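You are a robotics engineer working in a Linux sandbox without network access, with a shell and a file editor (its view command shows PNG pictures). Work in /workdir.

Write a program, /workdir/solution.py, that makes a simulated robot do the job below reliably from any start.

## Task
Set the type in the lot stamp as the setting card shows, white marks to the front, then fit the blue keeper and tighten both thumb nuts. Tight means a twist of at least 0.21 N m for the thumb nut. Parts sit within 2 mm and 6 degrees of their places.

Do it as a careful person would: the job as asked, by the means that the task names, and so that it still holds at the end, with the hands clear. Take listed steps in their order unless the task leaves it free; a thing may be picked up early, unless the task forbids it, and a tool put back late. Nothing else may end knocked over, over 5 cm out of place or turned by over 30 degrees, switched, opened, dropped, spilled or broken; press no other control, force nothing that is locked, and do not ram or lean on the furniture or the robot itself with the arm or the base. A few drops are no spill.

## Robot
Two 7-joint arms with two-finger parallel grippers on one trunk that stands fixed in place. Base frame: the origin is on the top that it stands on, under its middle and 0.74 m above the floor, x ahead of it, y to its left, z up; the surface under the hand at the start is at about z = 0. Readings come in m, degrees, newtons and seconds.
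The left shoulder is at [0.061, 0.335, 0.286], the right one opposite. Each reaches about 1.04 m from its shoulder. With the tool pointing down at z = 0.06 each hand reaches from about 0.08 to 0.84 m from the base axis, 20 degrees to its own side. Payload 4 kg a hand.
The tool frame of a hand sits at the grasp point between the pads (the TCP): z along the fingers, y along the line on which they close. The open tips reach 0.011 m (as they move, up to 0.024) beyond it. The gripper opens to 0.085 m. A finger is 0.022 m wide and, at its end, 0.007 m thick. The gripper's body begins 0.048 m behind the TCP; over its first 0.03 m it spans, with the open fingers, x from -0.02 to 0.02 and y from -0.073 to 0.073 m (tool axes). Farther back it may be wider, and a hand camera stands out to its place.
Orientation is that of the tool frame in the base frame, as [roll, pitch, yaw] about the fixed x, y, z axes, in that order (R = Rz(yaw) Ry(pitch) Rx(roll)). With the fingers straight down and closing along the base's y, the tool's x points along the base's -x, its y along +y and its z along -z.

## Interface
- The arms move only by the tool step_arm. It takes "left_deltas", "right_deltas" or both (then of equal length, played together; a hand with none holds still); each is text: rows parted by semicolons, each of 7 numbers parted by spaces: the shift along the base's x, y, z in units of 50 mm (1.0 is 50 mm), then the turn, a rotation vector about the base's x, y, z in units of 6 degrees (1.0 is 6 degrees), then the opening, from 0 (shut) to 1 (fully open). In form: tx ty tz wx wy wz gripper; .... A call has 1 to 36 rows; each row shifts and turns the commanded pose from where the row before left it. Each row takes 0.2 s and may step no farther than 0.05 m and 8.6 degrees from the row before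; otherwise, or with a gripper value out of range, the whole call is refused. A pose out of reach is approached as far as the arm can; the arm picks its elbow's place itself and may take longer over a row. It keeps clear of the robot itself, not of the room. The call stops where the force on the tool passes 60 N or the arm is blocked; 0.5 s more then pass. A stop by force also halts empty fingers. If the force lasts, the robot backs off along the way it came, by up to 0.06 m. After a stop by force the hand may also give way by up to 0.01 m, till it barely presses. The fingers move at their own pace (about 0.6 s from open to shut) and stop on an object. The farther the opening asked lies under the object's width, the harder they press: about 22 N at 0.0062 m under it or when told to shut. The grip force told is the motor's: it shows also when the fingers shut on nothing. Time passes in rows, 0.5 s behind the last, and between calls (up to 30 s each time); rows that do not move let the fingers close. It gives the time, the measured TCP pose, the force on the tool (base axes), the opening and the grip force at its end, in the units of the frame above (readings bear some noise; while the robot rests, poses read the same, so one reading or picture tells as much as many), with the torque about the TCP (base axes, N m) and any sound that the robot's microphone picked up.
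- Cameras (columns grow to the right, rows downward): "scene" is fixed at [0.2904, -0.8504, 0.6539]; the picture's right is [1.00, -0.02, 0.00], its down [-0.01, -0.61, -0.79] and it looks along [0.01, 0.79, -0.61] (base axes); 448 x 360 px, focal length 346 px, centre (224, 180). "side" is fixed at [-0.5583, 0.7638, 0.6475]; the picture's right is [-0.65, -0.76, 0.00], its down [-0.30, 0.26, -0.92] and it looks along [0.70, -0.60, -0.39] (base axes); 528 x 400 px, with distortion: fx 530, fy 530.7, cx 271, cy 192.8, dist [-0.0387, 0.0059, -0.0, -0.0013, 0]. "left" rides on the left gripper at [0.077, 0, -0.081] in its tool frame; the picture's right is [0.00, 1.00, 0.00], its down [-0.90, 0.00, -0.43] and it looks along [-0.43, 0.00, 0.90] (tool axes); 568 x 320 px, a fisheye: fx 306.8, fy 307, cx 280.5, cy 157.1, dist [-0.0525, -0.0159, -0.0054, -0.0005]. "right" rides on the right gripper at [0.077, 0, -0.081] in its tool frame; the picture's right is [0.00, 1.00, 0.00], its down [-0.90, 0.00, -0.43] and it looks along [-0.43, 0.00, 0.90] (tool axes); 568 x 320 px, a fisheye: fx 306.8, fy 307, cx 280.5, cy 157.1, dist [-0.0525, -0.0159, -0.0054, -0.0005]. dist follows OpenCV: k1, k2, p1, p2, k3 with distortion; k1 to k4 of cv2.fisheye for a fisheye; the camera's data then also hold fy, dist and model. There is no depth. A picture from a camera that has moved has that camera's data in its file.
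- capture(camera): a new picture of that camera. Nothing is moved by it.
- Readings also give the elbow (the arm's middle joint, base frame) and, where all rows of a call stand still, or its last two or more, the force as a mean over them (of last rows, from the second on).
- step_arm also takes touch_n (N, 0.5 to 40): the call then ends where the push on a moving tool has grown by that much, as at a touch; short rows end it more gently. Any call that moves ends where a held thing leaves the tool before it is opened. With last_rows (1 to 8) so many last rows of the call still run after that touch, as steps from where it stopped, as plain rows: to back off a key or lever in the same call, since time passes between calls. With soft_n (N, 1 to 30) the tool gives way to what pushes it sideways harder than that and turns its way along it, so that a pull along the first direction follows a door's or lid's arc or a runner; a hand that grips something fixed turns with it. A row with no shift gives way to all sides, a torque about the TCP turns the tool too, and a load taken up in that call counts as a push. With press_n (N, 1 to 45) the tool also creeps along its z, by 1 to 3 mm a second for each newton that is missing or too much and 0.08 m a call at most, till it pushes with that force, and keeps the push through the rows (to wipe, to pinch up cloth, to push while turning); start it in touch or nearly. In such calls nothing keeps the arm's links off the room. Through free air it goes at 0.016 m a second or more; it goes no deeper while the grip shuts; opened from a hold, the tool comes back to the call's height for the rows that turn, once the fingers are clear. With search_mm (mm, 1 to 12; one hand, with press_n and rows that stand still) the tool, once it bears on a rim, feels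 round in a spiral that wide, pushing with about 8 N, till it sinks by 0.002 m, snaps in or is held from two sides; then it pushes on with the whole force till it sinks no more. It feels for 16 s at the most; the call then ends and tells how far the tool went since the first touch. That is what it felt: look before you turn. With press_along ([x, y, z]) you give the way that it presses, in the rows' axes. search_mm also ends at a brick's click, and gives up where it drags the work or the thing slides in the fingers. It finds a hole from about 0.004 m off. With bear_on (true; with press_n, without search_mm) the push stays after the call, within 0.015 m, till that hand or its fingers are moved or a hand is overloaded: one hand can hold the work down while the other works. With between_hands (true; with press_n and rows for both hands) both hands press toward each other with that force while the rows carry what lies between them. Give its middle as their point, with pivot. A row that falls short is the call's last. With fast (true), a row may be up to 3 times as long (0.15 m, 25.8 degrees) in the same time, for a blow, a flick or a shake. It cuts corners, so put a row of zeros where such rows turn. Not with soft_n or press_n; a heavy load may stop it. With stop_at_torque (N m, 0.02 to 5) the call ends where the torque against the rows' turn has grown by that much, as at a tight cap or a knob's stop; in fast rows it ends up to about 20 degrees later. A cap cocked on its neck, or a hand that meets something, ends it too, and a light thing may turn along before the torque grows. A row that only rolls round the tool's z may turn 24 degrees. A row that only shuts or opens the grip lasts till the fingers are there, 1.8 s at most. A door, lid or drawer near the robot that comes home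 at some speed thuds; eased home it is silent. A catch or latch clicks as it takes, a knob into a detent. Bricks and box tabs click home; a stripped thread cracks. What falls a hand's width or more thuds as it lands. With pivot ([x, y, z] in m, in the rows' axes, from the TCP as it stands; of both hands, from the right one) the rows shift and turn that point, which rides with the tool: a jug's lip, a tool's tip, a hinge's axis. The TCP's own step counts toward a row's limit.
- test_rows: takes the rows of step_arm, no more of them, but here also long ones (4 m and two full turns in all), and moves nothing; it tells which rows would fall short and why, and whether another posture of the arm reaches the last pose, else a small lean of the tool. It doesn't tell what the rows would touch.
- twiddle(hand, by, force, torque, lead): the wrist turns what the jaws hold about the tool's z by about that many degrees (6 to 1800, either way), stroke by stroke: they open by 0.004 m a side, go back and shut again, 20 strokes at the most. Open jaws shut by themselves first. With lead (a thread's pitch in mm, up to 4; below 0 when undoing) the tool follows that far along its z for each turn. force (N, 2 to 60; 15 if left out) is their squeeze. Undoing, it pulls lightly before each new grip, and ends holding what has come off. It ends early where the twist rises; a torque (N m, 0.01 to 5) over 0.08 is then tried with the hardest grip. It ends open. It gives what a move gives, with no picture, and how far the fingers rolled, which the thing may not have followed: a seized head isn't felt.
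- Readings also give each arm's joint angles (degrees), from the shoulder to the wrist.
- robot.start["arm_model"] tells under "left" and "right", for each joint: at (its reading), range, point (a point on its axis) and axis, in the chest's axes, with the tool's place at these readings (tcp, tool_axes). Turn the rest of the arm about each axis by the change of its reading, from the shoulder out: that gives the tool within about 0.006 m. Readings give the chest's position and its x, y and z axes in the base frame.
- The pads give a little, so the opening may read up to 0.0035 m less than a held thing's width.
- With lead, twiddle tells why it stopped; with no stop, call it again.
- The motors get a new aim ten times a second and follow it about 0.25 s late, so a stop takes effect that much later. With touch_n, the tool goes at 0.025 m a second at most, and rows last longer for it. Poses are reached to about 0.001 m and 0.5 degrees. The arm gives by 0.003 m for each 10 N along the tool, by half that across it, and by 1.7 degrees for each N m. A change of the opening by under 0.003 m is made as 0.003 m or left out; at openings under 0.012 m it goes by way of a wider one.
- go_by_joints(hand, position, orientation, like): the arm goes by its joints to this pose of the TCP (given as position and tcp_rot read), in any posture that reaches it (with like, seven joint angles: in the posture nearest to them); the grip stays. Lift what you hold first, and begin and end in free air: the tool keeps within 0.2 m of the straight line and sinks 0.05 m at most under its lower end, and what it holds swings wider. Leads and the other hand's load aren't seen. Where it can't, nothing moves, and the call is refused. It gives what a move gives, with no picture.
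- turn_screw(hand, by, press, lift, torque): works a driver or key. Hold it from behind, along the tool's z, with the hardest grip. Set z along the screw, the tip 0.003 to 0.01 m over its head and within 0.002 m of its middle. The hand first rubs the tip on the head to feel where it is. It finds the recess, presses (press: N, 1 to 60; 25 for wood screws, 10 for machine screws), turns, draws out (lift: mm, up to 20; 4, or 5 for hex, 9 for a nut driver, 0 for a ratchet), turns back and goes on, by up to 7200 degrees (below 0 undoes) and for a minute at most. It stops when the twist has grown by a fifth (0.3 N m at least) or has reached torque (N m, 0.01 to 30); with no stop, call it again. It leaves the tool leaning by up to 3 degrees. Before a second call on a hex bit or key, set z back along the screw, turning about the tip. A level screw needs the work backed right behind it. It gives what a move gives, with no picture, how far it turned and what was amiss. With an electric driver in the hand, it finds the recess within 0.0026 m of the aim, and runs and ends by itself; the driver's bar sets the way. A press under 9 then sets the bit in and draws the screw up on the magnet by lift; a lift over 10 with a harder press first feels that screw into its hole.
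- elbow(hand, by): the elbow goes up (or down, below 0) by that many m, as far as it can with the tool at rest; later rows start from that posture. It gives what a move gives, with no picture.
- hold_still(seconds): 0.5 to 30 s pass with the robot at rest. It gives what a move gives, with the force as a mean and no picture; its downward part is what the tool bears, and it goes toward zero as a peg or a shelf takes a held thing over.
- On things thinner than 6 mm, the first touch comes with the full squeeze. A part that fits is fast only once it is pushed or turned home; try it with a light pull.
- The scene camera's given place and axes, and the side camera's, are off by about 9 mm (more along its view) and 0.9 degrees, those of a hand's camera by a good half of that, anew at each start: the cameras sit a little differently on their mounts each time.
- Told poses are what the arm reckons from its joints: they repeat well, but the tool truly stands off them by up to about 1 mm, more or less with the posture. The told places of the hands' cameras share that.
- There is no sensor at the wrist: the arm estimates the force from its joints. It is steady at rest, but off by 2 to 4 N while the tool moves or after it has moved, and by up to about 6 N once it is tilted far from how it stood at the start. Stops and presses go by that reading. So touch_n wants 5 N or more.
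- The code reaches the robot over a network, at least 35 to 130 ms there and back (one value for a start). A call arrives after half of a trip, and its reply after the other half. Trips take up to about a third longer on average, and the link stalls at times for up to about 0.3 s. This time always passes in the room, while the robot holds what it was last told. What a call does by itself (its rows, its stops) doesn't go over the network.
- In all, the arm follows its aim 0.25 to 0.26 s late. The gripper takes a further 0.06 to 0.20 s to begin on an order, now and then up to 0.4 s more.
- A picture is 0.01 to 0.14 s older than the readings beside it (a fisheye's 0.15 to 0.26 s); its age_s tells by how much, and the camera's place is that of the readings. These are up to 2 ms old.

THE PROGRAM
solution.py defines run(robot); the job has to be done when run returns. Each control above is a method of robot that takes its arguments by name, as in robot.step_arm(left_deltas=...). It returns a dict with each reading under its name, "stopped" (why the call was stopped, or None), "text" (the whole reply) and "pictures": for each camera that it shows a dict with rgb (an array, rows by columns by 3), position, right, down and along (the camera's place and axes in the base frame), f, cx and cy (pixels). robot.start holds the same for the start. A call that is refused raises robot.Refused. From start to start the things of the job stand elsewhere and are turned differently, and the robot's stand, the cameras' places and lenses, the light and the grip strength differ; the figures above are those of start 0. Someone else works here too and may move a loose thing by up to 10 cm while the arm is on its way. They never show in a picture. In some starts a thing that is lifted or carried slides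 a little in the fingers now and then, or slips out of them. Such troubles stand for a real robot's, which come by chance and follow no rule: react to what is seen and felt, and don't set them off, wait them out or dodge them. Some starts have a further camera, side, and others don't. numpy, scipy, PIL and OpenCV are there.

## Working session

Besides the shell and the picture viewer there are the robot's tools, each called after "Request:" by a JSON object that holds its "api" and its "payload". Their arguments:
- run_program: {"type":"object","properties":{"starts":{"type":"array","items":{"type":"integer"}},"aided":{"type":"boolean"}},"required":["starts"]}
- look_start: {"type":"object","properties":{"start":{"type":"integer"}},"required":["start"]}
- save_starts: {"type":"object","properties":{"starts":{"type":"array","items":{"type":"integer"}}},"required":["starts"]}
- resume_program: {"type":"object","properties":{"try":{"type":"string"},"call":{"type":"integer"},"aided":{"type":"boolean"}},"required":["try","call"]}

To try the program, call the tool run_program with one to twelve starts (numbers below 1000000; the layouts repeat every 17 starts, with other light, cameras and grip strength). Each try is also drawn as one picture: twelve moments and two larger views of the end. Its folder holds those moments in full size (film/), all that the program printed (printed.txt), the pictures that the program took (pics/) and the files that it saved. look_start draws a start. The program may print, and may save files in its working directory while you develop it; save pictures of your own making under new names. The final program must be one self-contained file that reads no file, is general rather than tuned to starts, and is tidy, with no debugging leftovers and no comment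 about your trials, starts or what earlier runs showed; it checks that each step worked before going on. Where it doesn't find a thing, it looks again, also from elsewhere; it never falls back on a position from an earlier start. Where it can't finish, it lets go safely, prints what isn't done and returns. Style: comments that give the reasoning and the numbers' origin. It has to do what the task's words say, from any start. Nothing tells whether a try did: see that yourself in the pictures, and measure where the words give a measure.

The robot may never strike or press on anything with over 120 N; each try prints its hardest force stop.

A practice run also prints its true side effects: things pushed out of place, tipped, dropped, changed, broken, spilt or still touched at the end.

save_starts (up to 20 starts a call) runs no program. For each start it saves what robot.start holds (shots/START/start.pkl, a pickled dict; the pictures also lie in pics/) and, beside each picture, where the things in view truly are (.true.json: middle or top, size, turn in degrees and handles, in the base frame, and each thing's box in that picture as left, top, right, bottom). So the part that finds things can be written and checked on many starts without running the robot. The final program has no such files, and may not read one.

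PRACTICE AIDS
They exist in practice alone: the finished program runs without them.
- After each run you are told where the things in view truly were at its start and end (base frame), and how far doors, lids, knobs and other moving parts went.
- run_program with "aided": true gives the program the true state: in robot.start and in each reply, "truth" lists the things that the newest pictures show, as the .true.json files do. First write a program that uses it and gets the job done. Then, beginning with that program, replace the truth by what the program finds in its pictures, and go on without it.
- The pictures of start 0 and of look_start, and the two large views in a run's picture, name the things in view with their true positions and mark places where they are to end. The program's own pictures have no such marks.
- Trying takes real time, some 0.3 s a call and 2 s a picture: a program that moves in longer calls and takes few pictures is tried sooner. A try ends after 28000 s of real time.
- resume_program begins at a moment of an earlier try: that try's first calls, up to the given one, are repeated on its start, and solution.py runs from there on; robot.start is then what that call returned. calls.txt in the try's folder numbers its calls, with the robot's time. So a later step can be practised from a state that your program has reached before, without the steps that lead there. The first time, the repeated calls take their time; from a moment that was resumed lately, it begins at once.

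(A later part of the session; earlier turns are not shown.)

```bash
cd /workdir && cat src/50* src/60*
```

```text
# --------------------------------------------------------------------------
# Looking round
# --------------------------------------------------------------------------

FRONT, LEFT, RIGHT, BACK = -90, 180, 0, 90      # sides of the chase, as yaws in its frame
# From 0.44 m a picture takes in about 1 m along the bench and 0.4 m across it. The first
# four of these points (chase's frame) cover the bench; the rest see behind things.
STATIONS = [(0, 0.12), (-0.25, -0.08), (0, -0.2), (0.3, -0.08),
            (0.35, 0.12), (-0.35, 0.12), (0.4, -0.25), (-0.4, -0.25)]
WALL = 0.33     # the bench's back wall is 0.36 m behind the chase's middle


def observe(room, point, distance, sides=(FRONT, RIGHT, LEFT, BACK), tilts=(20, 5), arms=None):
    """A picture of a point from that far off, with the camera on the first of these sides
    of the hand that an arm can manage; None if none can."""
    for arm in arms or sorted(room.arms, key=lambda arm: (not arm.calibrated, arm is not room.worker)):
        for side, tilt in itertools.product(sides, tilts):
            attitude = turn(Z, heading(room.chase.frame) + side) @ DOWN @ turn(Y, tilt)
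            # Aim 6 degrees off the picture's middle, away from the fingers.
            camera = attitude @ arm.mount @ turn(X, 6)
            tool = shift(*(point - camera[:3, 3] - distance * camera[:3, 2])) @ attitude
            if (tool[2, 3] < LOW - 0.02 or arm.clearance([tool], FULL_OPENING) < CROSSING_GAP
                    or arm.posture([tool]) is None):
                continue
            try:
                arm.grip = arm.grip if arm.load else FULL_OPENING
                arm.travel(tool)
            except Trouble:
                continue
            return arm.look()
    return None


def look_down(room, point, sides=(FRONT, RIGHT, LEFT, BACK)):
    view = observe(room, point * (1, 1, 0), 0.44, sides)
    room.overview += [view] if view else []


def search(room, what, finder, stations=STATIONS[4:] + STATIONS):
    """What finder makes of the overview; while that is nothing, add to the overview."""
    for index, station in enumerate([*stations, None]):
        found = finder(room.overview) if room.overview else None
        if found:
            return found
        if station is not None:
            sides = (FRONT, RIGHT, LEFT, BACK) if index < 4 else (RIGHT, LEFT, BACK, FRONT)
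            look_down(room, carry(room.chase.frame, (*station, 0)), sides)
    raise Trouble(f"cannot find {what}")


def find_chase(room):
    """Till the chase is found nothing is known of the room, so the hands look from over
    their own places: raised, then tilted and turned about the wrist."""
    for arm in room.arms:
        arm.go([at_height(arm.tool, max(HIGH, arm.tool[2, 3]))], stride=0.04, strict=False)
    views = {arm: [] for arm in room.arms}
    for step in (np.eye(4), turn(Y, 25), turn(Y, -25) @ turn(Z, 60), turn(Z, -120)):
        for arm in room.arms:
            arm.go([arm.tool @ shift(z=-0.31) @ step @ shift(z=0.31)], stride=0.04, strict=False)
            views[arm].append(arm.look())
            # The whole chase gives a contrast over 0.8, parts of the card up to 0.6.
            for contrast, frame in find_bars(views[arm], GREY, (0.280, 0.056), CHASE_TOP)[:1]:
                if contrast > 0.75:
                    # Its front is the side that faces the robot.
                    frame = frame @ turn(Z, 180 * (frame[:3, 1] @ frame[:3, 3] < 0))
                    room.chase = Thing(CHASE, frame, "chase")
                    room.things.append(room.chase)
                    return
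    raise Trouble("cannot find the chase")


def find_card(room):
    """By the strip of paper along its lower edge, which has the mat in front of it."""
    yaws = [heading(room.chase.frame) + change for change in range(-30, 31, 2)]

    def finder(views):
        bars = find_bars(views, GREY, (0.420, 0.024), 0.006, yaws, open_back=True)
        return [frame for contrast, frame in bars if contrast > 0.78]

    frame = search(room, "the setting card", finder)[0] @ shift(y=-0.012) @ CARD_STANCE
    frame, _ = fit(CARD, frame, room.overview, loose(0.01, 0.01, 0.01, 1, 1, 1), (6, 4, 2))
    return Thing(CARD, frame, "card")


def chase_guesses(room, views):
    """Where the chase was thought to be and, if the views show its grey top, where that is."""
    bars = find_bars(views, GREY, (0.280, 0.056), CHASE_TOP)
    frames = [frame for contrast, frame in bars[:1] if contrast > 0.6 - 0.3 * bool(room.fitted)]
    return [room.chase.frame] + [aligned(frame, room.chase.frame) for frame in frames]


def aligned(frame, other):
    """The frame of a thing that looks the same from both ends, turned the way of another."""
    return frame @ turn(Z, 180 * (frame[:3, 0] @ other[:3, 0] < 0))


def calibrate_camera(room, arm):
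    """From views of the chase from three sides, once for each arm that is needed."""
    if arm.calibrated is not None:
        return
    views = [view for view in room.overview if view.arm is arm and not room.fitted]
    for near in (0.22, 0.25):
        # Only views from far apart tell a turn of the camera from a turn of the chase.
        for side, x, distance in ((LEFT, 0, near + 0.04), (FRONT, -0.1, near), (FRONT, 0.1, near),
                                  (RIGHT, 0, near)):
            point = carry(room.chase.frame, (x, 0, CHASE_TOP))
            looks = (observe(room, point, distance + more, (side,), (0, 15), [arm])
                     for more in (0, 0.08))
            views += itertools.islice(filter(None, looks), 1)
        if len(views) < 3:
            continue
        frame, support = calibrate(arm, chase_guesses(room, views)[-1], views, list(room.fitted))
        if support > 0.75:
            if not any(other.calibrated for other in room.arms):
                room.move_chase(frame)
            arm.calibrated, arm.mount_doubt = True, 0.0012
            return
        arm.mount_error = np.eye(4)
    arm.calibrated = False
    raise Trouble(f"the {arm.name} camera's pictures do not fit the chase")


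def read_card(room, card):
    """The sign for each pocket, from the card's row "from the front"; None for a spacer."""
    middle = carry(card.frame, (0, FRONT_ROW + 0.04, 0))
    for distance, tilts in ((0.30, (-15, 0)), (0.36, (0, 15)), (0.42, (-10, 15))):
        view = observe(room, middle, distance, (FRONT,), tilts)
        if view is None:
            continue
        frame, support = fit(CARD, card.frame, [view], loose(0.01, 0.01, 0.01, 2, 2, 2),
                             (8, 5, 3, 1.5))
        ends = [(x, FRONT_ROW + y, 0) for x in CELLS for y in (-0.018, 0.018)]
        if support > 0.7 and view.sees(carry(frame, ends)).all():
            card.frame = frame
            return [card_glyph(view, frame @ shift(x, FRONT_ROW)) for x in CELLS]
    raise Trouble("cannot read the setting card")


def find_holders(room):
    """Add the wooden holders that the overview shows and that are not yet known."""
    holders = []
    for contrast, frame in find_bars(room.overview, WOOD, (0.206, 0.040), HOLDER_TOP):
        known = any(thing.shape is HOLDER and apart(thing.frame, frame) < 0.05
                    for thing in room.things)
        # A holder with its type gives over 0.65, a wooden bench's edge about 0.4.
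        if contrast > 0.55 and not known:
            frame, _ = fit(HOLDER, aligned(frame, room.chase.frame), room.overview,
                           loose(0.005, 0.005, yaw=2), (4, 2, 1.5))
            holders.append(Thing(HOLDER, frame, "holder"))
    room.things += holders
    return holders


def type_in(room, holder):
    """The pieces that stand in a holder, each with the pictures that show it."""
    point = carry(holder.frame, (0, 0, 0.035))
    # A slanting view from the front shows the marks, a steep one the faces.
    looks = [observe(room, point, 0.19, (FRONT,), (-25, -12)),
             observe(room, point, 0.21, (FRONT, RIGHT, LEFT), (12, 0))]
    views = list(filter(None, looks)) or room.overview
    pieces = []
    for x in HOLDER_SEATS:
        frame = holder.frame @ shift(x, 0, HOLDER_FLOOR)
        core = carry(frame, [(a, b, 0.032) for a in (-0.003, 0.003) for b in (-0.003, 0.003)])
        if np.mean([view.paint(core, view.shows(GREY)) for view in views]) > 0:
            frame, _ = fit(TYPE, frame, views, loose(0.002, 0.002, yaw=2), others=[holder])
            pieces.append(Thing(TYPE, frame, "piece of type"))
    room.things += pieces
    return [(piece, views) for piece in pieces]


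def find_type(room, glyphs):
    """The piece of type for each of the signs: the best pairing over all the pieces."""
    pieces = []

    def finder(_):
        for holder in find_holders(room):
            pieces.extend(type_in(room, holder))
        if len(pieces) < len(glyphs):
            return None
        scores = np.array([[[resemblance(glyph, piece.frame @ turn(Z, way), views)
                             for way in (0, 180)] for piece, views in pieces] for glyph in glyphs])
        signs, chosen = linear_sum_assignment(scores.max(2), maximize=True)
        if scores.max(2)[signs, chosen].min() < 0.5:
            return None
        for sign, index in zip(signs, chosen):
            piece = pieces[index][0]
            piece.glyph = glyphs[sign]
            piece.frame = piece.frame @ turn(Z, 180 * scores[sign, index].argmax())
        return [pieces[index][0] for index in chosen]

    return search(room, "all the type that the card asks for", finder)


def find_keeper(room, stations=STATIONS[4:] + STATIONS):
    def finder(views):
        # Its slot shows the mat, so the whole keeper gives a contrast of only 0.67.
        for contrast, frame in find_bars(views, BLUE, (0.276, KEEPER_WIDTH), KEEPER_THICK)[:1]:
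            frame, support = fit(KEEPER, frame, views, loose(0.005, 0.005, yaw=3), (4, 2, 1.5))
            if contrast > 0.5 and support > 0.5:
                return [frame]
        return None

    return search(room, "the keeper", finder, stations)[0]


def sightings(room, views, shape):
    """Places where the views show what may be a part of this shape that is not yet known,
    as (how clearly, pose), the clearest first."""
    if shape is KEEPER:
        return [(contrast, shift(z=0.03) @ frame)
                for contrast, frame in find_bars(views, BLUE, (0.276, KEEPER_WIDTH), 0.02)]
    points = lattice((0, 0), 0.7, 0.005, (0.012, 0.04))
    points = carry(room.chase.frame, points[(points[:, 1] < WALL) & (points[:, 1] > -0.45)])
    images = [appearance(view, shape, room.things) for view in views]
    strength, found = blobs(views, images, points, [room.trunk, *room.walls]), []
    # Brass gives about 0.3 and type 0.12 to 0.3; seats and shadows give up to 0.13.
    while strength.max() > 0.07:
        peak = points[strength.argmax()]
        found.append((strength.max(), pose(peak)))
        strength[norm(points[:, :2] - peak[:2], axis=1) < 0.03] = 0
    return found


def study(room, shapes, place):
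    """The part at a place, from close pictures of two or more sides; None if there is none."""
    point, size = place[:3, 3], shapes[0].radius
    known = [thing for thing in room.obstacles if thing.distance(point) < 0.13 + size]
    views, part, cover, support = [], None, 0, 0
    for distance, side in itertools.product((0.2, 0.3), (RIGHT, FRONT, LEFT, BACK)):
        view = observe(room, point, distance + size, (side,), (0, 15, -15, 35))
        if view is None or not view.sees(point[None], [room.trunk, *room.walls]).all():
            continue
        views.append(view)
        if len(views) > 1:
            part, cover, support = recognise(shapes, place, views, known)
            if cover < 0.15 or len(views) == 4:
                break
            # Two views do for a part that is plainly flat on the bench.
            on_bench = abs(carry(part.frame, part.shape.corners)[:, 2].min()) < 0.0005
            if support > 0.72 and (len(views) == 3 or on_bench and lean(part.frame) % 90 < 0.5):
                break
    return part if support > 0.55 and cover > 0.2 else None


def find_brass(room, spacers, nuts):
    """Add the brass parts that lie about, till there are so many spacers and nuts."""
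    tried = []

    def finder(views):
        while True:
            brass = [thing for thing in room.things if thing.shape in (SPACER, NUT)]
            kinds = [thing.shape for thing in brass]
            if kinds.count(SPACER) >= spacers and kinds.count(NUT) >= nuts:
                return brass
            places = [place for strength, place in sightings(room, views, NUT) if strength > 0.12
                      and all(apart(place, other) > 0.01 for other in tried)]
            if not places:
                return None
            tried.append(places[0])
            part = study(room, (SPACER, NUT), places[0])
            if part:
                part.name = "thumb nut" if part.shape is NUT else "spacer"
                room.things.append(part)

    return search(room, "the spacers and the thumb nuts", finder)


def survey(room):
    """Find everything. Gives the parts in the order of their fitting: the row, keeper, nuts."""
    find_chase(room)
    chase = room.chase.frame
    wall = Thing(Shape([((-2, WALL, 0), (2, 1, 2))]), chase, "wall")
    # Till the card is found, keep above its 0.27 m wherever it may stand.
    room.walls = [wall, Thing(Shape([((-0.45, 0.08, 0), (0.45, WALL, 0.28))]), chase)]
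    main = room.worker = min(room.arms, key=lambda arm: norm(arm.foot - carry(chase, 0.05 * X)))
    for station in STATIONS[:4]:
        look_down(room, carry(chase, (*station, 0)))
    card = find_card(room)
    room.walls = [wall, card]

    calibrate_camera(room, main)
    glyphs = read_card(room, card)
    keeper = Thing(KEEPER, find_keeper(room), "keeper")
    room.things.append(keeper)
    pieces = find_type(room, [glyph for glyph in glyphs if glyph is not None])
    brass = find_brass(room, len(glyphs) - len(pieces), len(STUDS))
    spacers, nuts = ([part for part in brass if part.shape is shape] for shape in (SPACER, NUT))
    row = [(spacers if glyph is None else pieces).pop(0) for glyph in glyphs]
    return [*row, keeper, *nuts[:len(STUDS)]]


# --------------------------------------------------------------------------
# Ways to hold a part, and the choice between them
# --------------------------------------------------------------------------

PAD_HALF = 0.011        # half a finger's width
SLACK = 0.009           # how much wider than the part the jaws come down
TIP_GAP = 0.0016        # between fingertips and bench: the tool is within 1 mm of its reading
CHANGE_OF_HANDS = 2.0   # what it costs to call in the other arm; 10 degrees of lean cost 1


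Grasp = collections.namedtuple("Grasp", "tool width")    # the tool's pose in the part's frame


def grasp_at(x, z, tilt, width, side=0.0):
    """The grasp with the fingertips' middle at (x, 0, z) of the part's frame, turned by side
    about the part's z. A positive tilt, about the closing line, raises the camera."""
    tips = turn(Z, side) @ shift(x, 0, z) @ DOWN @ turn(Y, tilt)
    return Grasp(tips @ shift(z=-tip_reach(width)), width)


def kept_above(grasp, frame, level):
    """The grasp, drawn back till the fingertips' corners are above level with the part there."""
    tool = frame @ grasp.tool
    corners = [(x, y, tip_reach(grasp.width)) for x in (-PAD_HALF, PAD_HALF)
               for y in (-grasp.width / 2 - 0.012, grasp.width / 2 + 0.012)]
    short = max(level - carry(tool, corners)[:, 2].min(), 0)
    return Grasp(inverse(frame) @ drawn_back(tool, short), grasp.width)


def setting_grasps(shape):
    """Grasps with which a part can be put in its final place."""
    if shape is NUT:
        # By its upper half: with the nut home, the turning fingers pass 3 mm over the type.
        return [grasp_at(0, 0.008, 0, NUT_WIDTH)]
    if shape is KEEPER:
        return [kept_above(grasp_at(0, 0, tilt, KEEPER_WIDTH), np.eye(4), TIP_GAP)
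                for tilt in (0, -10, -20)]
    # Across the row, the camera over the pockets still empty. The fingers end 2.4 mm above
    # the chase and 2 mm short of the neighbour's shank, whose face is 10 mm from the middle.
    grasps = []
    for tilt in (0, -8, 8, -16, 16):
        x = PAD_HALF * (np.cos(np.radians(tilt)) + np.tan(np.radians(max(tilt, 0)))) - 0.008
        grasps.append(kept_above(grasp_at(x, 0, tilt, SHANK[1]), np.eye(4), 0.015))
    return grasps


def moving_grasps(part):
    """Grasps with which a part can be taken from where it is and stood upright on the bench."""
    if part.shape is NUT:
        grasps = [grasp_at(0, 0.003, tilt, NUT_WIDTH, side)
                  for side in range(0, 360, 30) for tilt in (0, -15, 15, -30, 30, 45)]
    elif part.shape is KEEPER:
        grasps = [grasp_at(x, 0, tilt, KEEPER_WIDTH, side) for side in (0, 180)
                  for x in (0, -0.025, 0.025) for tilt in (0, -10, 10, -20, 20)]
    else:
        # The tips reach 4 mm past a point on the shank's axis. The camera would touch the
        # bench at a tilt of 40 degrees one way, the wrist at 70 degrees the other way.
        grasps = [grasp_at(0.004 * np.sin(np.radians(tilt)),
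                           height - 0.004 * np.cos(np.radians(tilt)),
                           tilt, SHANK[side % 180 == 0], side)
                  for side in (0, 90, 180, 270) for height in (0.017, 0.023)
                  for tilt in (0, -15, 15, -30, 30, 45, 60)]
    return [kept_above(kept_above(grasp, np.eye(4), TIP_GAP), part.frame, TIP_GAP)
            for grasp in grasps if slant(part.frame @ grasp.tool) < 66]


def likenesses(shape):
    """The turns that leave a part looking the same."""
    if shape is TYPE:
        return [np.eye(4)]
    return [turn(Z, angle) for angle in range(0, 360, 30 if shape is NUT else 180)]


def slant(tool):
    return 180 - lean(tool)


def drawn_back(tool, height):
    """The tool raised by height, within the plane of its pads."""
    up = Z - tool[2, 1] * tool[:3, 1]
    return pose(up * height / up[2]) @ tool


def overhead(tool):
    return drawn_back(tool, max(LOW - tool[2, 3], 0.04))


class Move:
    """One arm takes a part with a grasp and puts it down at goal."""

    def __init__(self, arm, part, grasp, goal):
        self.arm, self.part, self.grasp, self.goal = arm, part, grasp, goal
        self.pick, self.place = part.frame @ grasp.tool, goal @ grasp.tool
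        self.cost = ((slant(self.pick) + slant(self.place)) / 20
                     + CHANGE_OF_HANDS * ((arm is not arm.room.worker) + (not arm.calibrated)))

    def room_at(self, tool):
        """What the open hand keeps from other things on its way down to a pose."""
        way = [drawn_back(tool, height) for height in (0, 0.01, 0.025, 0.045, 0.07)]
        return self.arm.clearance(way, self.grasp.width + SLACK, [self.part], loaded=False)

    def in_reach(self, tool):
        path = [overhead(tool), tool]
        return (self.arm.calibrated is not False
                and not any(np.allclose(end, path[0], atol=0.01) for end in self.arm.dead_ends)
                and self.arm.posture(path) is not None)


def direct_moves(room, part, goal):
    """Moves that take a part straight to its goal, the easiest first."""
    if lean(part.frame) > 10:
        return
    yield from workable([Move(arm, part, Grasp(same @ tool, width), goal @ inverse(same))
                         for arm in room.arms for tool, width in setting_grasps(part.shape)
                         for same in likenesses(part.shape)])


def workable(moves):
    """Those of the moves that have room and are in reach; ample room goes before ease."""
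    rooms, reaches = {}, {}

    def known(table, test, move, tool):
        key = (move.arm.name, move.grasp.width, tool.round(5).tobytes())
        if key not in table:
            table[key] = test(move, tool)
        return table[key]

    for move in moves:
        gap = known(rooms, Move.room_at, move, move.pick)
        move.cost += np.inf if gap < 0.001 else 2 * max(0, 1 - gap / 0.005)
    for move in sorted((m for m in moves if m.cost < np.inf), key=lambda m: m.cost):
        if (known(reaches, Move.in_reach, move, move.pick)
                and known(rooms, Move.room_at, move, move.place) > 0.001
                and known(reaches, Move.in_reach, move, move.place)):
            yield move


def free_spots(room, part):
    """Upright poses on the bench in front of the chase, with room for the hand all round."""
    spots = []
    for x, y in itertools.product(np.arange(-0.2, 0.21, 0.04), np.arange(-0.24, -0.07, 0.02)):
        spot = at_height(room.chase.frame @ shift(x, y), 0)
        points = carry(spot, part.shape.corners) * (1, 1, 0) + 0.004 * Z
        gap = min(thing.distance(points).min() for thing in room.obstacles if thing is not part)
        reach = [norm(spot[:3, 3] - arm.foot) for arm in room.arms]
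        # With the tool upright an arm works best from 0.3 to 0.6 m off its foot.
        awkward = sum(max(0.3 - r, r - 0.6, 0) for r in reach)
        if gap > 0.015:
            spots.append((20 * max(0.045 - gap, 0) + 3 * awkward + apart(spot, part.frame), spot))
    return [spot for _, spot in sorted(spots, key=lambda entry: entry[0])]


def detours(room, part):
    """Moves that stand a part upright on a free spot, for a better grasp from there."""
    sides = (0, 180) if part.shape is KEEPER else (0, 90, 180, 270)
    for spot in free_spots(room, part)[:3]:
        yield from workable([Move(arm, part, grasp, spot @ turn(Z, side)) for side in sides
                             for grasp in moving_grasps(part) for arm in room.arms])
```

```bash
cd /workdir && cat src/70*; cat dev/log.py dev/trace.py
```

```text
# --------------------------------------------------------------------------
# Taking and setting parts
# --------------------------------------------------------------------------

TOUCH = 6.0     # N; the force reading drifts by up to 4 N on the move
HOME = 10.0     # N with which a part is pushed to the end of its way
LEAD = 0.00125  # of the studs' M8 thread
TIGHT = 0.35    # N m: well over the 0.21 asked for, and under the 0.45 at which the pads slip

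# A part's final frame in the chase's, and the heights at which its underside meets the rim
# of its seat and at which it comes to rest there; a nut has its thread still to go from that.
Seat = collections.namedtuple("Seat", "name frame rim rest")
SEATS = ([Seat(f"pocket {number}", shift(x, 0, POCKET_FLOOR), CHASE_TOP, POCKET_FLOOR)
          for number, x in enumerate(POCKETS, 1)]
         + [Seat("the keeper", shift(z=BOSS_TOP), STUD_TOP, BOSS_TOP)]
         + [Seat(f"the {side} thumb nut", shift(x, 0, BOSS_TOP + KEEPER_THICK), STUD_TOP, 0.062)
            for side, x in zip(("left", "right"), STUDS)])


def nearby(room, point, but=None):
    return [thing for thing in room.obstacles if thing is not but and thing.distance(point) < 0.15]


def confirm(room, part, views, reaches, spread=loose(0.003, 0.003, yaw=4)):
    """Fit a resting part anew, in views from close by; tells whether it is still there."""
    others = nearby(room, part.middle, part)
    frame, support = fit(part.shape, part.frame, views, spread, reaches, others, pose(part.middle))
    if support < 0.4 or likeness(part, frame, views, others) < 0.52:
        return False
    part.frame = frame
    return True


def fit_chase(room, frame, view, others=()):
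    """The chase's frame by a view, and its support. Once the row is full its pockets mislead."""
    shape = CHASE if len(room.fitted) < len(POCKETS) else FULL_CHASE
    hiding = [*others, *(Thing(part.shape, frame @ local) for part, local in room.fitted.items())]
    # Its edges lie close together, so several short searches are safer than a long one.
    fits = [fit(shape, levelled(frame) @ shift(x, y), [view], loose(0.003, 0.003, yaw=1.5),
                (3, 2, 1.5), hiding) for x, y in itertools.product((0, -0.002, 0.002), repeat=2)]
    return max(fits, key=lambda result: result[1])


def locate_chase(room):
    """From a picture that has both its ends, which is given back."""
    for distance in (0.24, 0.44):
        point = carry(room.chase.frame, (0, 0, CHASE_TOP))
        view = observe(room, point, distance, (FRONT, BACK), (-15, 0, 15))
        if view is None:
            continue
        guesses = chase_guesses(room, [view])
        guesses += [fit(CHASE_OUTLINE, frame, [view], loose(0.01, 0.01, yaw=3), (10, 6))[0]
                    for frame in guesses]
        frame, support = max((fit_chase(room, guess, view) for guess in guesses),
                             key=lambda result: result[1])
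        if support > 0.5:
            room.move_chase(frame)
            if distance < 0.3:
                return view
    if apart(room.chase.frame, pose(point)) > 0.04:
        return locate_chase(room)
    raise Trouble("cannot find the chase again")


def turn_right_way(room, piece):
    """Find which side of a standing piece of type is its front; tells whether it is the piece."""
    views = []
    for way in (0, 180):
        side = heading(inverse(room.chase.frame) @ piece.frame) + FRONT + way
        views += filter(None, [observe(room, piece.middle, 0.2, (side, side + 40, side - 40),
                                       (-25, -12, 0))])
    scores = [resemblance(piece.glyph, piece.frame @ turn(Z, way), views) for way in (0, 180)]
    piece.frame = piece.frame @ turn(Z, 180 * np.argmax(scores))
    return max(scores) > 0.5


def relocate(room, part):
    """Find a part that has been moved or dropped, searching outward from where it last was."""
    room.things = [thing for thing in room.things if thing is not part]
    room.overview, last, tried = [], part.middle * (1, 1, 0), []
    look_down(room, last)
    if part.shape is KEEPER:
        part.frame = find_keeper(room)
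        room.things.append(part)
        return
    colour = COLOURS[part.shape]

    def finder(views):
        # Steel, paper and shadows are as grey as type, so there all known things are left out.
        known = [t for t in room.things if colour == GREY or COLOURS.get(t.shape) == colour]
        for point in sorted(sightings(room, views, colour, known), key=lambda p: norm(p - last)):
            if any(norm(point - other) < 0.015 for other in tried):
                continue
            tried.append(point)
            thing, _ = study(room, (part.shape,), point, colour)
            if thing and all(norm(thing.middle - other.middle) > 0.01 for other in known):
                part.frame = thing.frame
                room.things.append(part)
                if part.shape is not TYPE or lean(part.frame) > 10 or turn_right_way(room, part):
                    return True
                room.things.remove(part)
        return False

    search(room, f"the {part.name} again", finder, STATIONS)


def take(move):
    """Grip the part and lift it clear."""
    arm, part, (grasp, width) = move.arm, move.part, move.grasp
    room, pads = arm.room, [(x, 0, tip_reach(width)) for x in (-PAD_HALF, PAD_HALF)]
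    arm.grip = width + SLACK
    arm.travel(overhead(move.pick), [move.pick])
    if not confirm(room, part, [arm.look()], (6, 4, 2.5, 1.5)):
        raise Trouble(f"the {part.name} is not in its place")
    pick = part.frame @ grasp
    top = carry(part.frame, part.shape.corners)[:, 2].max()
    arm.go([drawn_back(pick, top - carry(pick, pads)[:, 2].min() + 0.006)])
    if arm.feel([pick], TOUCH, 0.003):
        raise Trouble(f"the fingers met something at the {part.name}")
    if not confirm(room, part, [arm.look()], (3, 2, 1.5)):
        raise Trouble(f"the {part.name} is not between the fingers")
    seen = inverse(arm.tool) @ part.frame
    arm.set_grip(0.0)
    # The pads' give makes the opening read up to 3.5 mm short.
    if not -0.0035 < arm.opening - width < 0.0015:
        raise Trouble(f"the fingers did not close on the {part.name}")
    # The jaws centre the part and square it to themselves; the rest stays as it was.
    offset, spin = difference(inverse(grasp), seen)
    arm.load, arm.hold = part, advance(inverse(grasp), offset * (1, 0, 1), spin * (0, 1, 0))
    arm.load_width = arm.opening
    room.things.remove(part)
    arm.go([drawn_back(arm.aim, 0.015)], stride=0.004)
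    check_grip(arm)
    arm.go([overhead(pick)], stride=0.015)
    check_grip(arm)


def check_grip(arm):
    # The nut's knurl alone makes a difference of 1.2 mm.
    if abs(arm.opening - arm.load_width) > 0.0015:
        raise Trouble(f"the {arm.load.name} has slipped")


def sight(arm, chase_too=True):
    """Measure the chase and the held part in one picture, which takes out the arm's own error."""
    room, part, view = arm.room, arm.load, arm.look()
    check_grip(arm)
    part.frame = view.tool @ arm.hold
    if chase_too:
        chase, support = fit_chase(room, room.chase.frame, view, [part])
        if support < 0.4:
            raise Trouble("the chase is not in its place")
        room.move_chase(chase)
    pivot = view.tool @ shift(z=tip_reach(arm.opening) - 0.005)
    frame, _ = fit(part.shape, part.frame, [view], loose(0.001, 0.0005, 0, 0, 0.5, 0.5),
                   (3, 2, 1.5), [room.chase, *room.fitted], pivot)
    arm.hold = inverse(view.tool) @ frame
    if likeness(part, frame, [view], [room.chase, *room.fitted]) < 0.45:
        raise Trouble(f"the {part.name} has shifted in the fingers")


def wiggle(arm, radius):
    """Press lightly while going out to a small circle, twice round it and back in."""
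    count = np.arange(25)
    size = np.minimum(1, np.minimum(count / 8, (24 - count) / 3))
    angle = count * np.pi / 4
    # The hand also turns to and fro, by what moves the keeper's holes half that far.
    path = np.column_stack([np.cos(angle), np.sin(angle), np.zeros((25, 3)),
                            np.sin(0.6 * angle) / (2 * STUDS[1])]) * radius * size[:, None]
    arm.play([*np.diff(path, axis=0), *np.zeros((4, 6))], press_n=8, press_along=[0, 0, -1])


def insert(move, seat):
    """Bring the held part down into its seat."""
    arm, part, room = move.arm, move.part, move.arm.room
    final = inverse(room.chase.frame) @ move.goal

    def target(level):
        return room.chase.frame @ at_height(final, level) @ inverse(arm.hold)

    def is_in():
        return (arm.tool @ arm.hold)[2, 3] - room.chase.frame[2, 3] < (seat.rim + seat.rest) / 2

    arm.travel(overhead(move.place), [move.place])
    # Under the keeper too little of the chase shows; it was measured just before.
    sight(arm, part.shape is not KEEPER)
    for radius in (0.0014, 0.0028):
        arm.go([target(seat.rim + 0.004)], stride=0.01)
        sight(arm, part.shape in (TYPE, SPACER))
        arm.feel([target(seat.rim + 0.002), target(seat.rest - 0.005)], HOME)
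        if not is_in():
            wiggle(arm, radius)
            if is_in():
                arm.feel([shift(z=-0.012) @ arm.tool], HOME)
        check_grip(arm)
        if is_in():
            return
    raise Trouble(f"the {part.name} does not go into its place")


def release(arm):
    """Open the jaws and draw them up off the part."""
    part, arm.load = arm.load, None
    part.frame = arm.tool @ arm.hold
    arm.room.things.append(part)
    arm.set_grip(min(arm.load_width + SLACK + 0.002, FULL_OPENING))
    arm.go([drawn_back(arm.aim, 0.03)], stride=0.008)


def stand(arm, goal):
    """Stand the held part on the bench by feel, since it may have slid in the fingers."""
    part, place = arm.load, goal @ inverse(arm.hold)
    arm.travel(overhead(place), [place])
    arm.go([drawn_back(place, 0.025)], stride=0.015)
    arm.feel([drawn_back(place, -0.004)], TOUCH)
    release(arm)
    part.frame = goal


def tighten(arm, nut):
    """Run the nut down its stud and make it tight; the open hand ends round it."""
    room = arm.room
    home = room.chase.frame[2, 3] + BOSS_TOP + KEEPER_THICK
    grasp = setting_grasps(NUT)[0].tool
    nut.frame, arm.load = arm.tool @ arm.hold, None
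    room.things.append(nut)
    firm = 0
    for _ in range(10):
        # The hand follows the lead even if the pads slip, so it is sent little too far.
        turns = max(nut.frame[2, 3] - home, 0) / LEAD
        reply = arm.call("twiddle", by=min(360 * turns + 240, 900) if not firm else 45,
                         lead=1000 * LEAD, torque=TIGHT if firm else TIGHT - 0.05)
        arm.grip = arm.opening
        if not confirm(room, nut, [arm.look()], (8, 5, 3, 1.5), loose(0.0003, 0.0003, 0.005)):
            raise Trouble("the nut has come off its stud")
        if nut.frame[2, 3] > home + 0.0015:
            if reply["stopped"]:
                raise Trouble("the nut binds before it is down")
        elif reply["stopped"] or firm:
            firm += 1
            if firm == 3:
                return
        if not firm:
            arm.go([pointing_down((nut.frame @ grasp)[:3, 3], arm.aim)], stride=0.003)
    raise Trouble("the nut does not get tight")


def free_hand(arm):
    """After a step has failed: put down what the hand still holds, and get clear."""
    room, part = arm.room, arm.load
    if part is not None:
        part.frame = arm.tool @ arm.hold
        if arm.opening < 0.006:
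            arm.load = None
        elif move_is_low(arm):
            arm.feel([drawn_back(arm.aim, -0.02)], TOUCH)
            release(arm)
        else:
            arm.go([overhead(arm.aim)], stride=0.01, strict=False)
            grasp = Grasp(inverse(arm.hold), arm.opening)
            part.frame = arm.tool @ arm.hold
            moves = (move for spot in free_spots(room, part)[:5] for move in workable(
                [Move(arm, part, grasp, spot @ turn(Z, side)) for side in (0, 90, 180, 270)]))
            move = next(moves, None)
            if move is None:
                raise Trouble(f"there is no place to put the {part.name} down")
            stand(arm, move.goal)
    elif arm.grip == 0:
        arm.set_grip(min(arm.opening + SLACK, FULL_OPENING))
    arm.go([overhead(arm.aim)], stride=0.01, strict=False)


def move_is_low(arm):
    """Whether the held part has barely left the place that it was taken from."""
    return apart(arm.tool @ arm.hold, arm.taken_from) < 0.02


def next_move(room, part, seat):
    """The best move towards its seat for a part, and whether it leads straight there."""
    move = next(direct_moves(room, part, room.chase.frame @ seat.frame), None)
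    detour = None if move else next(detours(room, part), None)
    if not (move or detour):
        raise Trouble(f"there is no way to take the {part.name}")
    return move or detour, move is not None


def in_place(room, part, frame):
    """Whether a new picture shows the part at frame; if so that is noted."""
    view = observe(room, carry(frame, part.shape.middle), 0.2,
                   (FRONT,) if part.shape is KEEPER else (RIGHT, FRONT, LEFT, BACK), (0, 15, -15))
    last, part.frame = part.frame, frame
    if view is not None and confirm(room, part, [view], (6, 4, 2.5, 1.5)):
        if part not in room.things:
            room.things.append(part)
        return True
    part.frame = last
    return False


def install(room, part, seat):
    """Get a part into its seat, by way of the bench if it needs a new grasp."""
    for _ in range(8):
        if part.shape is KEEPER:
            locate_chase(room)
            if not in_place(room, part, part.frame):
                relocate(room, part)
                continue
        move, direct = next_move(room, part, seat)
        arm, origin = move.arm, part.frame
        try:
            calibrate_camera(room, arm)
            arm.taken_from = origin
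            take(move)
            if not direct:
                stand(arm, move.goal)
                continue
            final = inverse(room.chase.frame) @ move.goal
            insert(move, seat)
            if part.shape is NUT:
                tighten(arm, part)
                arm.go([drawn_back(arm.aim, 0.03)], stride=0.008)
            else:
                release(arm)
            part.frame = room.chase.frame @ final
            if confirm(room, part, [arm.look()], (3, 2, 1.5), loose(0.0005, 0.0005, yaw=0.5)):
                room.fitted[part] = final
                return
            raise Trouble(f"the {part.name} is not in its seat")
        except Trouble as trouble:
            print(f"Trying again for {seat.name}: {trouble}.")
        free_hand(arm)
        goal = room.chase.frame @ seat.frame
        if part.shape is not NUT and apart(part.frame, goal) < 0.09 and in_place(room, part, goal):
            room.fitted[part] = seat.frame
            return
        if not any(in_place(room, part, frame) for frame in (part.frame, origin)):
            relocate(room, part)
    raise Trouble(f"the {part.name} could not be fitted")


def check_row(room, view):
    """Every piece must show its sign and its white mark the right way round."""
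    for part, seat in zip(room.fitted, SEATS):
        right, wrong = (likeness(part, room.chase.frame @ seat.frame @ turn(Z, way), [view],
                                 [room.chase]) for way in (0, 180))
        if right < max(0.4, wrong - 0.1):
            raise Trouble(f"{seat.name} does not show what the card asks for")


def run(robot):
    room = Room(robot)
    try:
        parts = survey(room)
        # A camera is best calibrated while the chase is still empty.
        for part, seat in zip(parts, SEATS):
            calibrate_camera(room, next_move(room, part, seat)[0].arm)
        for part, seat in zip(parts, SEATS):
            if part.shape is KEEPER:
                check_row(room, locate_chase(room))
            install(room, part, seat)
        print("The stamp is set, the keeper is on and both nuts are tight.")
    except Trouble as trouble:
        left = ", ".join(seat.name for seat in SEATS[len(room.fitted):])
        print(f"Stopped, because {trouble}. Not done: {left}.")
    for arm in room.arms:
        try:
            free_hand(arm)
        except Trouble as trouble:
            print(f"The {arm.name} hand is not clear: {trouble}.")


import pickle as _pickle
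REPLAY=None
class _Log:
    def __init__(s, robot):
        s._r=robot; s.start=robot.start; s.Refused=robot.Refused; s.f=open('log.pkl','wb'); s.n=0; s.old=[]
        if REPLAY:
            f=open('/workdir/runs/%s/log.pkl'%REPLAY[0],'rb'); s.start=_pickle.load(f)[2]; n=0
            while n<REPLAY[1]:
                s.old.append(_pickle.load(f)); n+=not isinstance(s.old[-1][2],str)
        s.truth=s.start.get('truth')
        _pickle.dump(('start',{},s.start),s.f)
    def __getattr__(s,name):
        f=getattr(s._r,name)
        def call(**k):
            try:
                if s.old:
                    n,k,r=s.old.pop(0); assert n==name,('replay',s.n,n,name)
                    if isinstance(r,str): raise s.Refused(r)
                else: r=f(**k)
            except s.Refused as e:
                _pickle.dump((name,k,str(e)),s.f); print('   REFUSED',name,e); raise
            s.n+=1; s.truth=r.get('truth',s.truth)
            _pickle.dump((name,k,r),s.f); s.f.flush(); return r
        return call

import time as _time
_R=[None]
def _t(): return '%6.1f #%d'%(_R[0].readings['time'],_R[0].robot.n)
def _c(F):
    F=inverse(_R[0].chase.frame)@F; return '(%.1f %.1f %.1f|%.1f %.1f)'%(*(F[:3,3]*1000),heading(F),lean(F))
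def _six(F): return '(%.1f %.1f %.1f|%.1f %.1f %.1f)'%(*(F[:3,3]*1000),*np.degrees(difference(np.eye(4),F)[1]))
def _nm(s): return [k for k,v in globals().items() if v is s and k.isupper()][0]
_F=open('trace.txt','w')
def _p(*a): print(*a,file=_F,flush=True)
_print=print
def print(*a,**k):
    _print(*a,**k)
    if 'file' not in k and _R[0]: _p(_t(),'>>>',*a)
def _wrap(name,show,owner=None):
    f=getattr(owner,name) if owner else globals()[name]
    def g(*a,**k):
        try: r=f(*a,**k)
        except Trouble as e: _p(_t(),name,'TROUBLE',e); raise
        s=show(r,*a,**k)
        if s is not None: _p(_t(),name,s)
        return r
    if owner: setattr(owner,name,g)
    else: globals()[name]=g
_L={}
def _keep(key,i=None):
    def show(r,*a,**k): _L.setdefault(key,[]).append(r if i is None else r[i]); del _L[key][:-4]
    return show
def _last(key): v=_L.pop(key,[]); return key+' '+' '.join('%.2f'%x for x in v)
_wrap('fit',_keep('sup',1)); _wrap('likeness',_keep('like'))
_wrap('find_chase',lambda r,room:(room.chase.frame[:2,3].round(3),round(heading(room.chase.frame))))
_wrap('calibrate',lambda r,arm,c,v,o:'%s n=%d sup %.2f %s'%(arm.name,len(v),r[1],(arm.mount_error[:3,3]*1000).round(1)))
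_wrap('recognise',lambda r,sh,p,l,v,*a:(_L.clear(),'%s n=%d %.2f %s'%(_nm(r[0].shape),len(v),r[1],_c(r[0].frame)))[1])
_wrap('look_down',lambda r,room,p,*a:carry(inverse(room.chase.frame),p).round(2))
_wrap('find_keeper',lambda r,*a:_c(r))
_wrap('confirm',lambda r,room,p,*a:'%s %s %s %s'%(r,_c(p.frame),_last('sup'),_last('like')))
_wrap('sight',lambda r,arm,*a:'%s hold %s %s %s chase %s'%(_c(arm.tool@arm.hold),_six(DOWN@arm.hold),_last('sup'),_last('like'),(*(_R[0].chase.frame[:2,3]*1000).round(1).tolist(),round(float(heading(_R[0].chase.frame)),2))))
_wrap('locate_chase',lambda r,room:'%s %s'%(_last('sup'),(*(_R[0].chase.frame[:2,3]*1000).round(1).tolist(),round(float(heading(_R[0].chase.frame)),2))))
_wrap('next_move',lambda r,room,part,seat:'== %s %s %s %d/%d %s'%(seat.name,part.name,r[0].arm.name,round(slant(r[0].pick)),round(slant(r[0].place)),'' if r[1] else 'DETOUR') if _R[0].fitted or seat is SEATS[0] or not r[1] or r[0].arm is not room.worker else None)
_wrap('insert',lambda r,move,seat:'%s F %s'%(_c(move.arm.tool@move.arm.hold),move.arm.reading('force')))
_wrap('wiggle',lambda r,arm,R:'%s %s'%(R,_c(arm.tool@arm.hold)))
for _n in('take','stand','tighten','free_hand','relocate','install','check_row','turn_right_way'): _wrap(_n,lambda r,*a,_n=_n,**k:None if _n in('take','install') else r or '')
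_wrap('call',lambda r,arm,c,**k:'%s %s %s %s'%(arm.name,c,(k['by'],k['torque'],r.get('fingers rolled'),arm.reading('position')) if c=='twiddle' else '',r['stopped'] or ''),Arm)
_lsa=linear_sum_assignment
def linear_sum_assignment(S,maximize):
    a,b=_lsa(S,maximize=maximize); tot=S[a,b].sum(); m=[]
    for i,j in zip(a,b):
        S2=S.copy(); S2[i,j]=-9; x,y=_lsa(S2,maximize=True); m.append(tot-S2[x,y].sum())
    _p(_t(),'scores',S[a,b].round(2),'margins',np.round(m,2)); return a,b
_Room=Room
def Room(robot):
    _R[0]=_Room(_Log(robot)); return _R[0]
def _seat_name(p):
    x,y=carry(inverse(_R[0].chase.frame),p.frame[:3,3])[:2]
    try: return ('KPR??'[round((x-.216)/.042)] if x>0 else ('12345' if y<-.03 else '7CFGJ')[round((x+.384)/.042)])
    except IndexError: return '?'
_wrap('survey',lambda r,room:''.join('_' if p.shape is SPACER else _seat_name(p)+('' if p.frame[:3,0]@room.chase.frame[:3,0]>0 else '!') for p in r[:12]))
```

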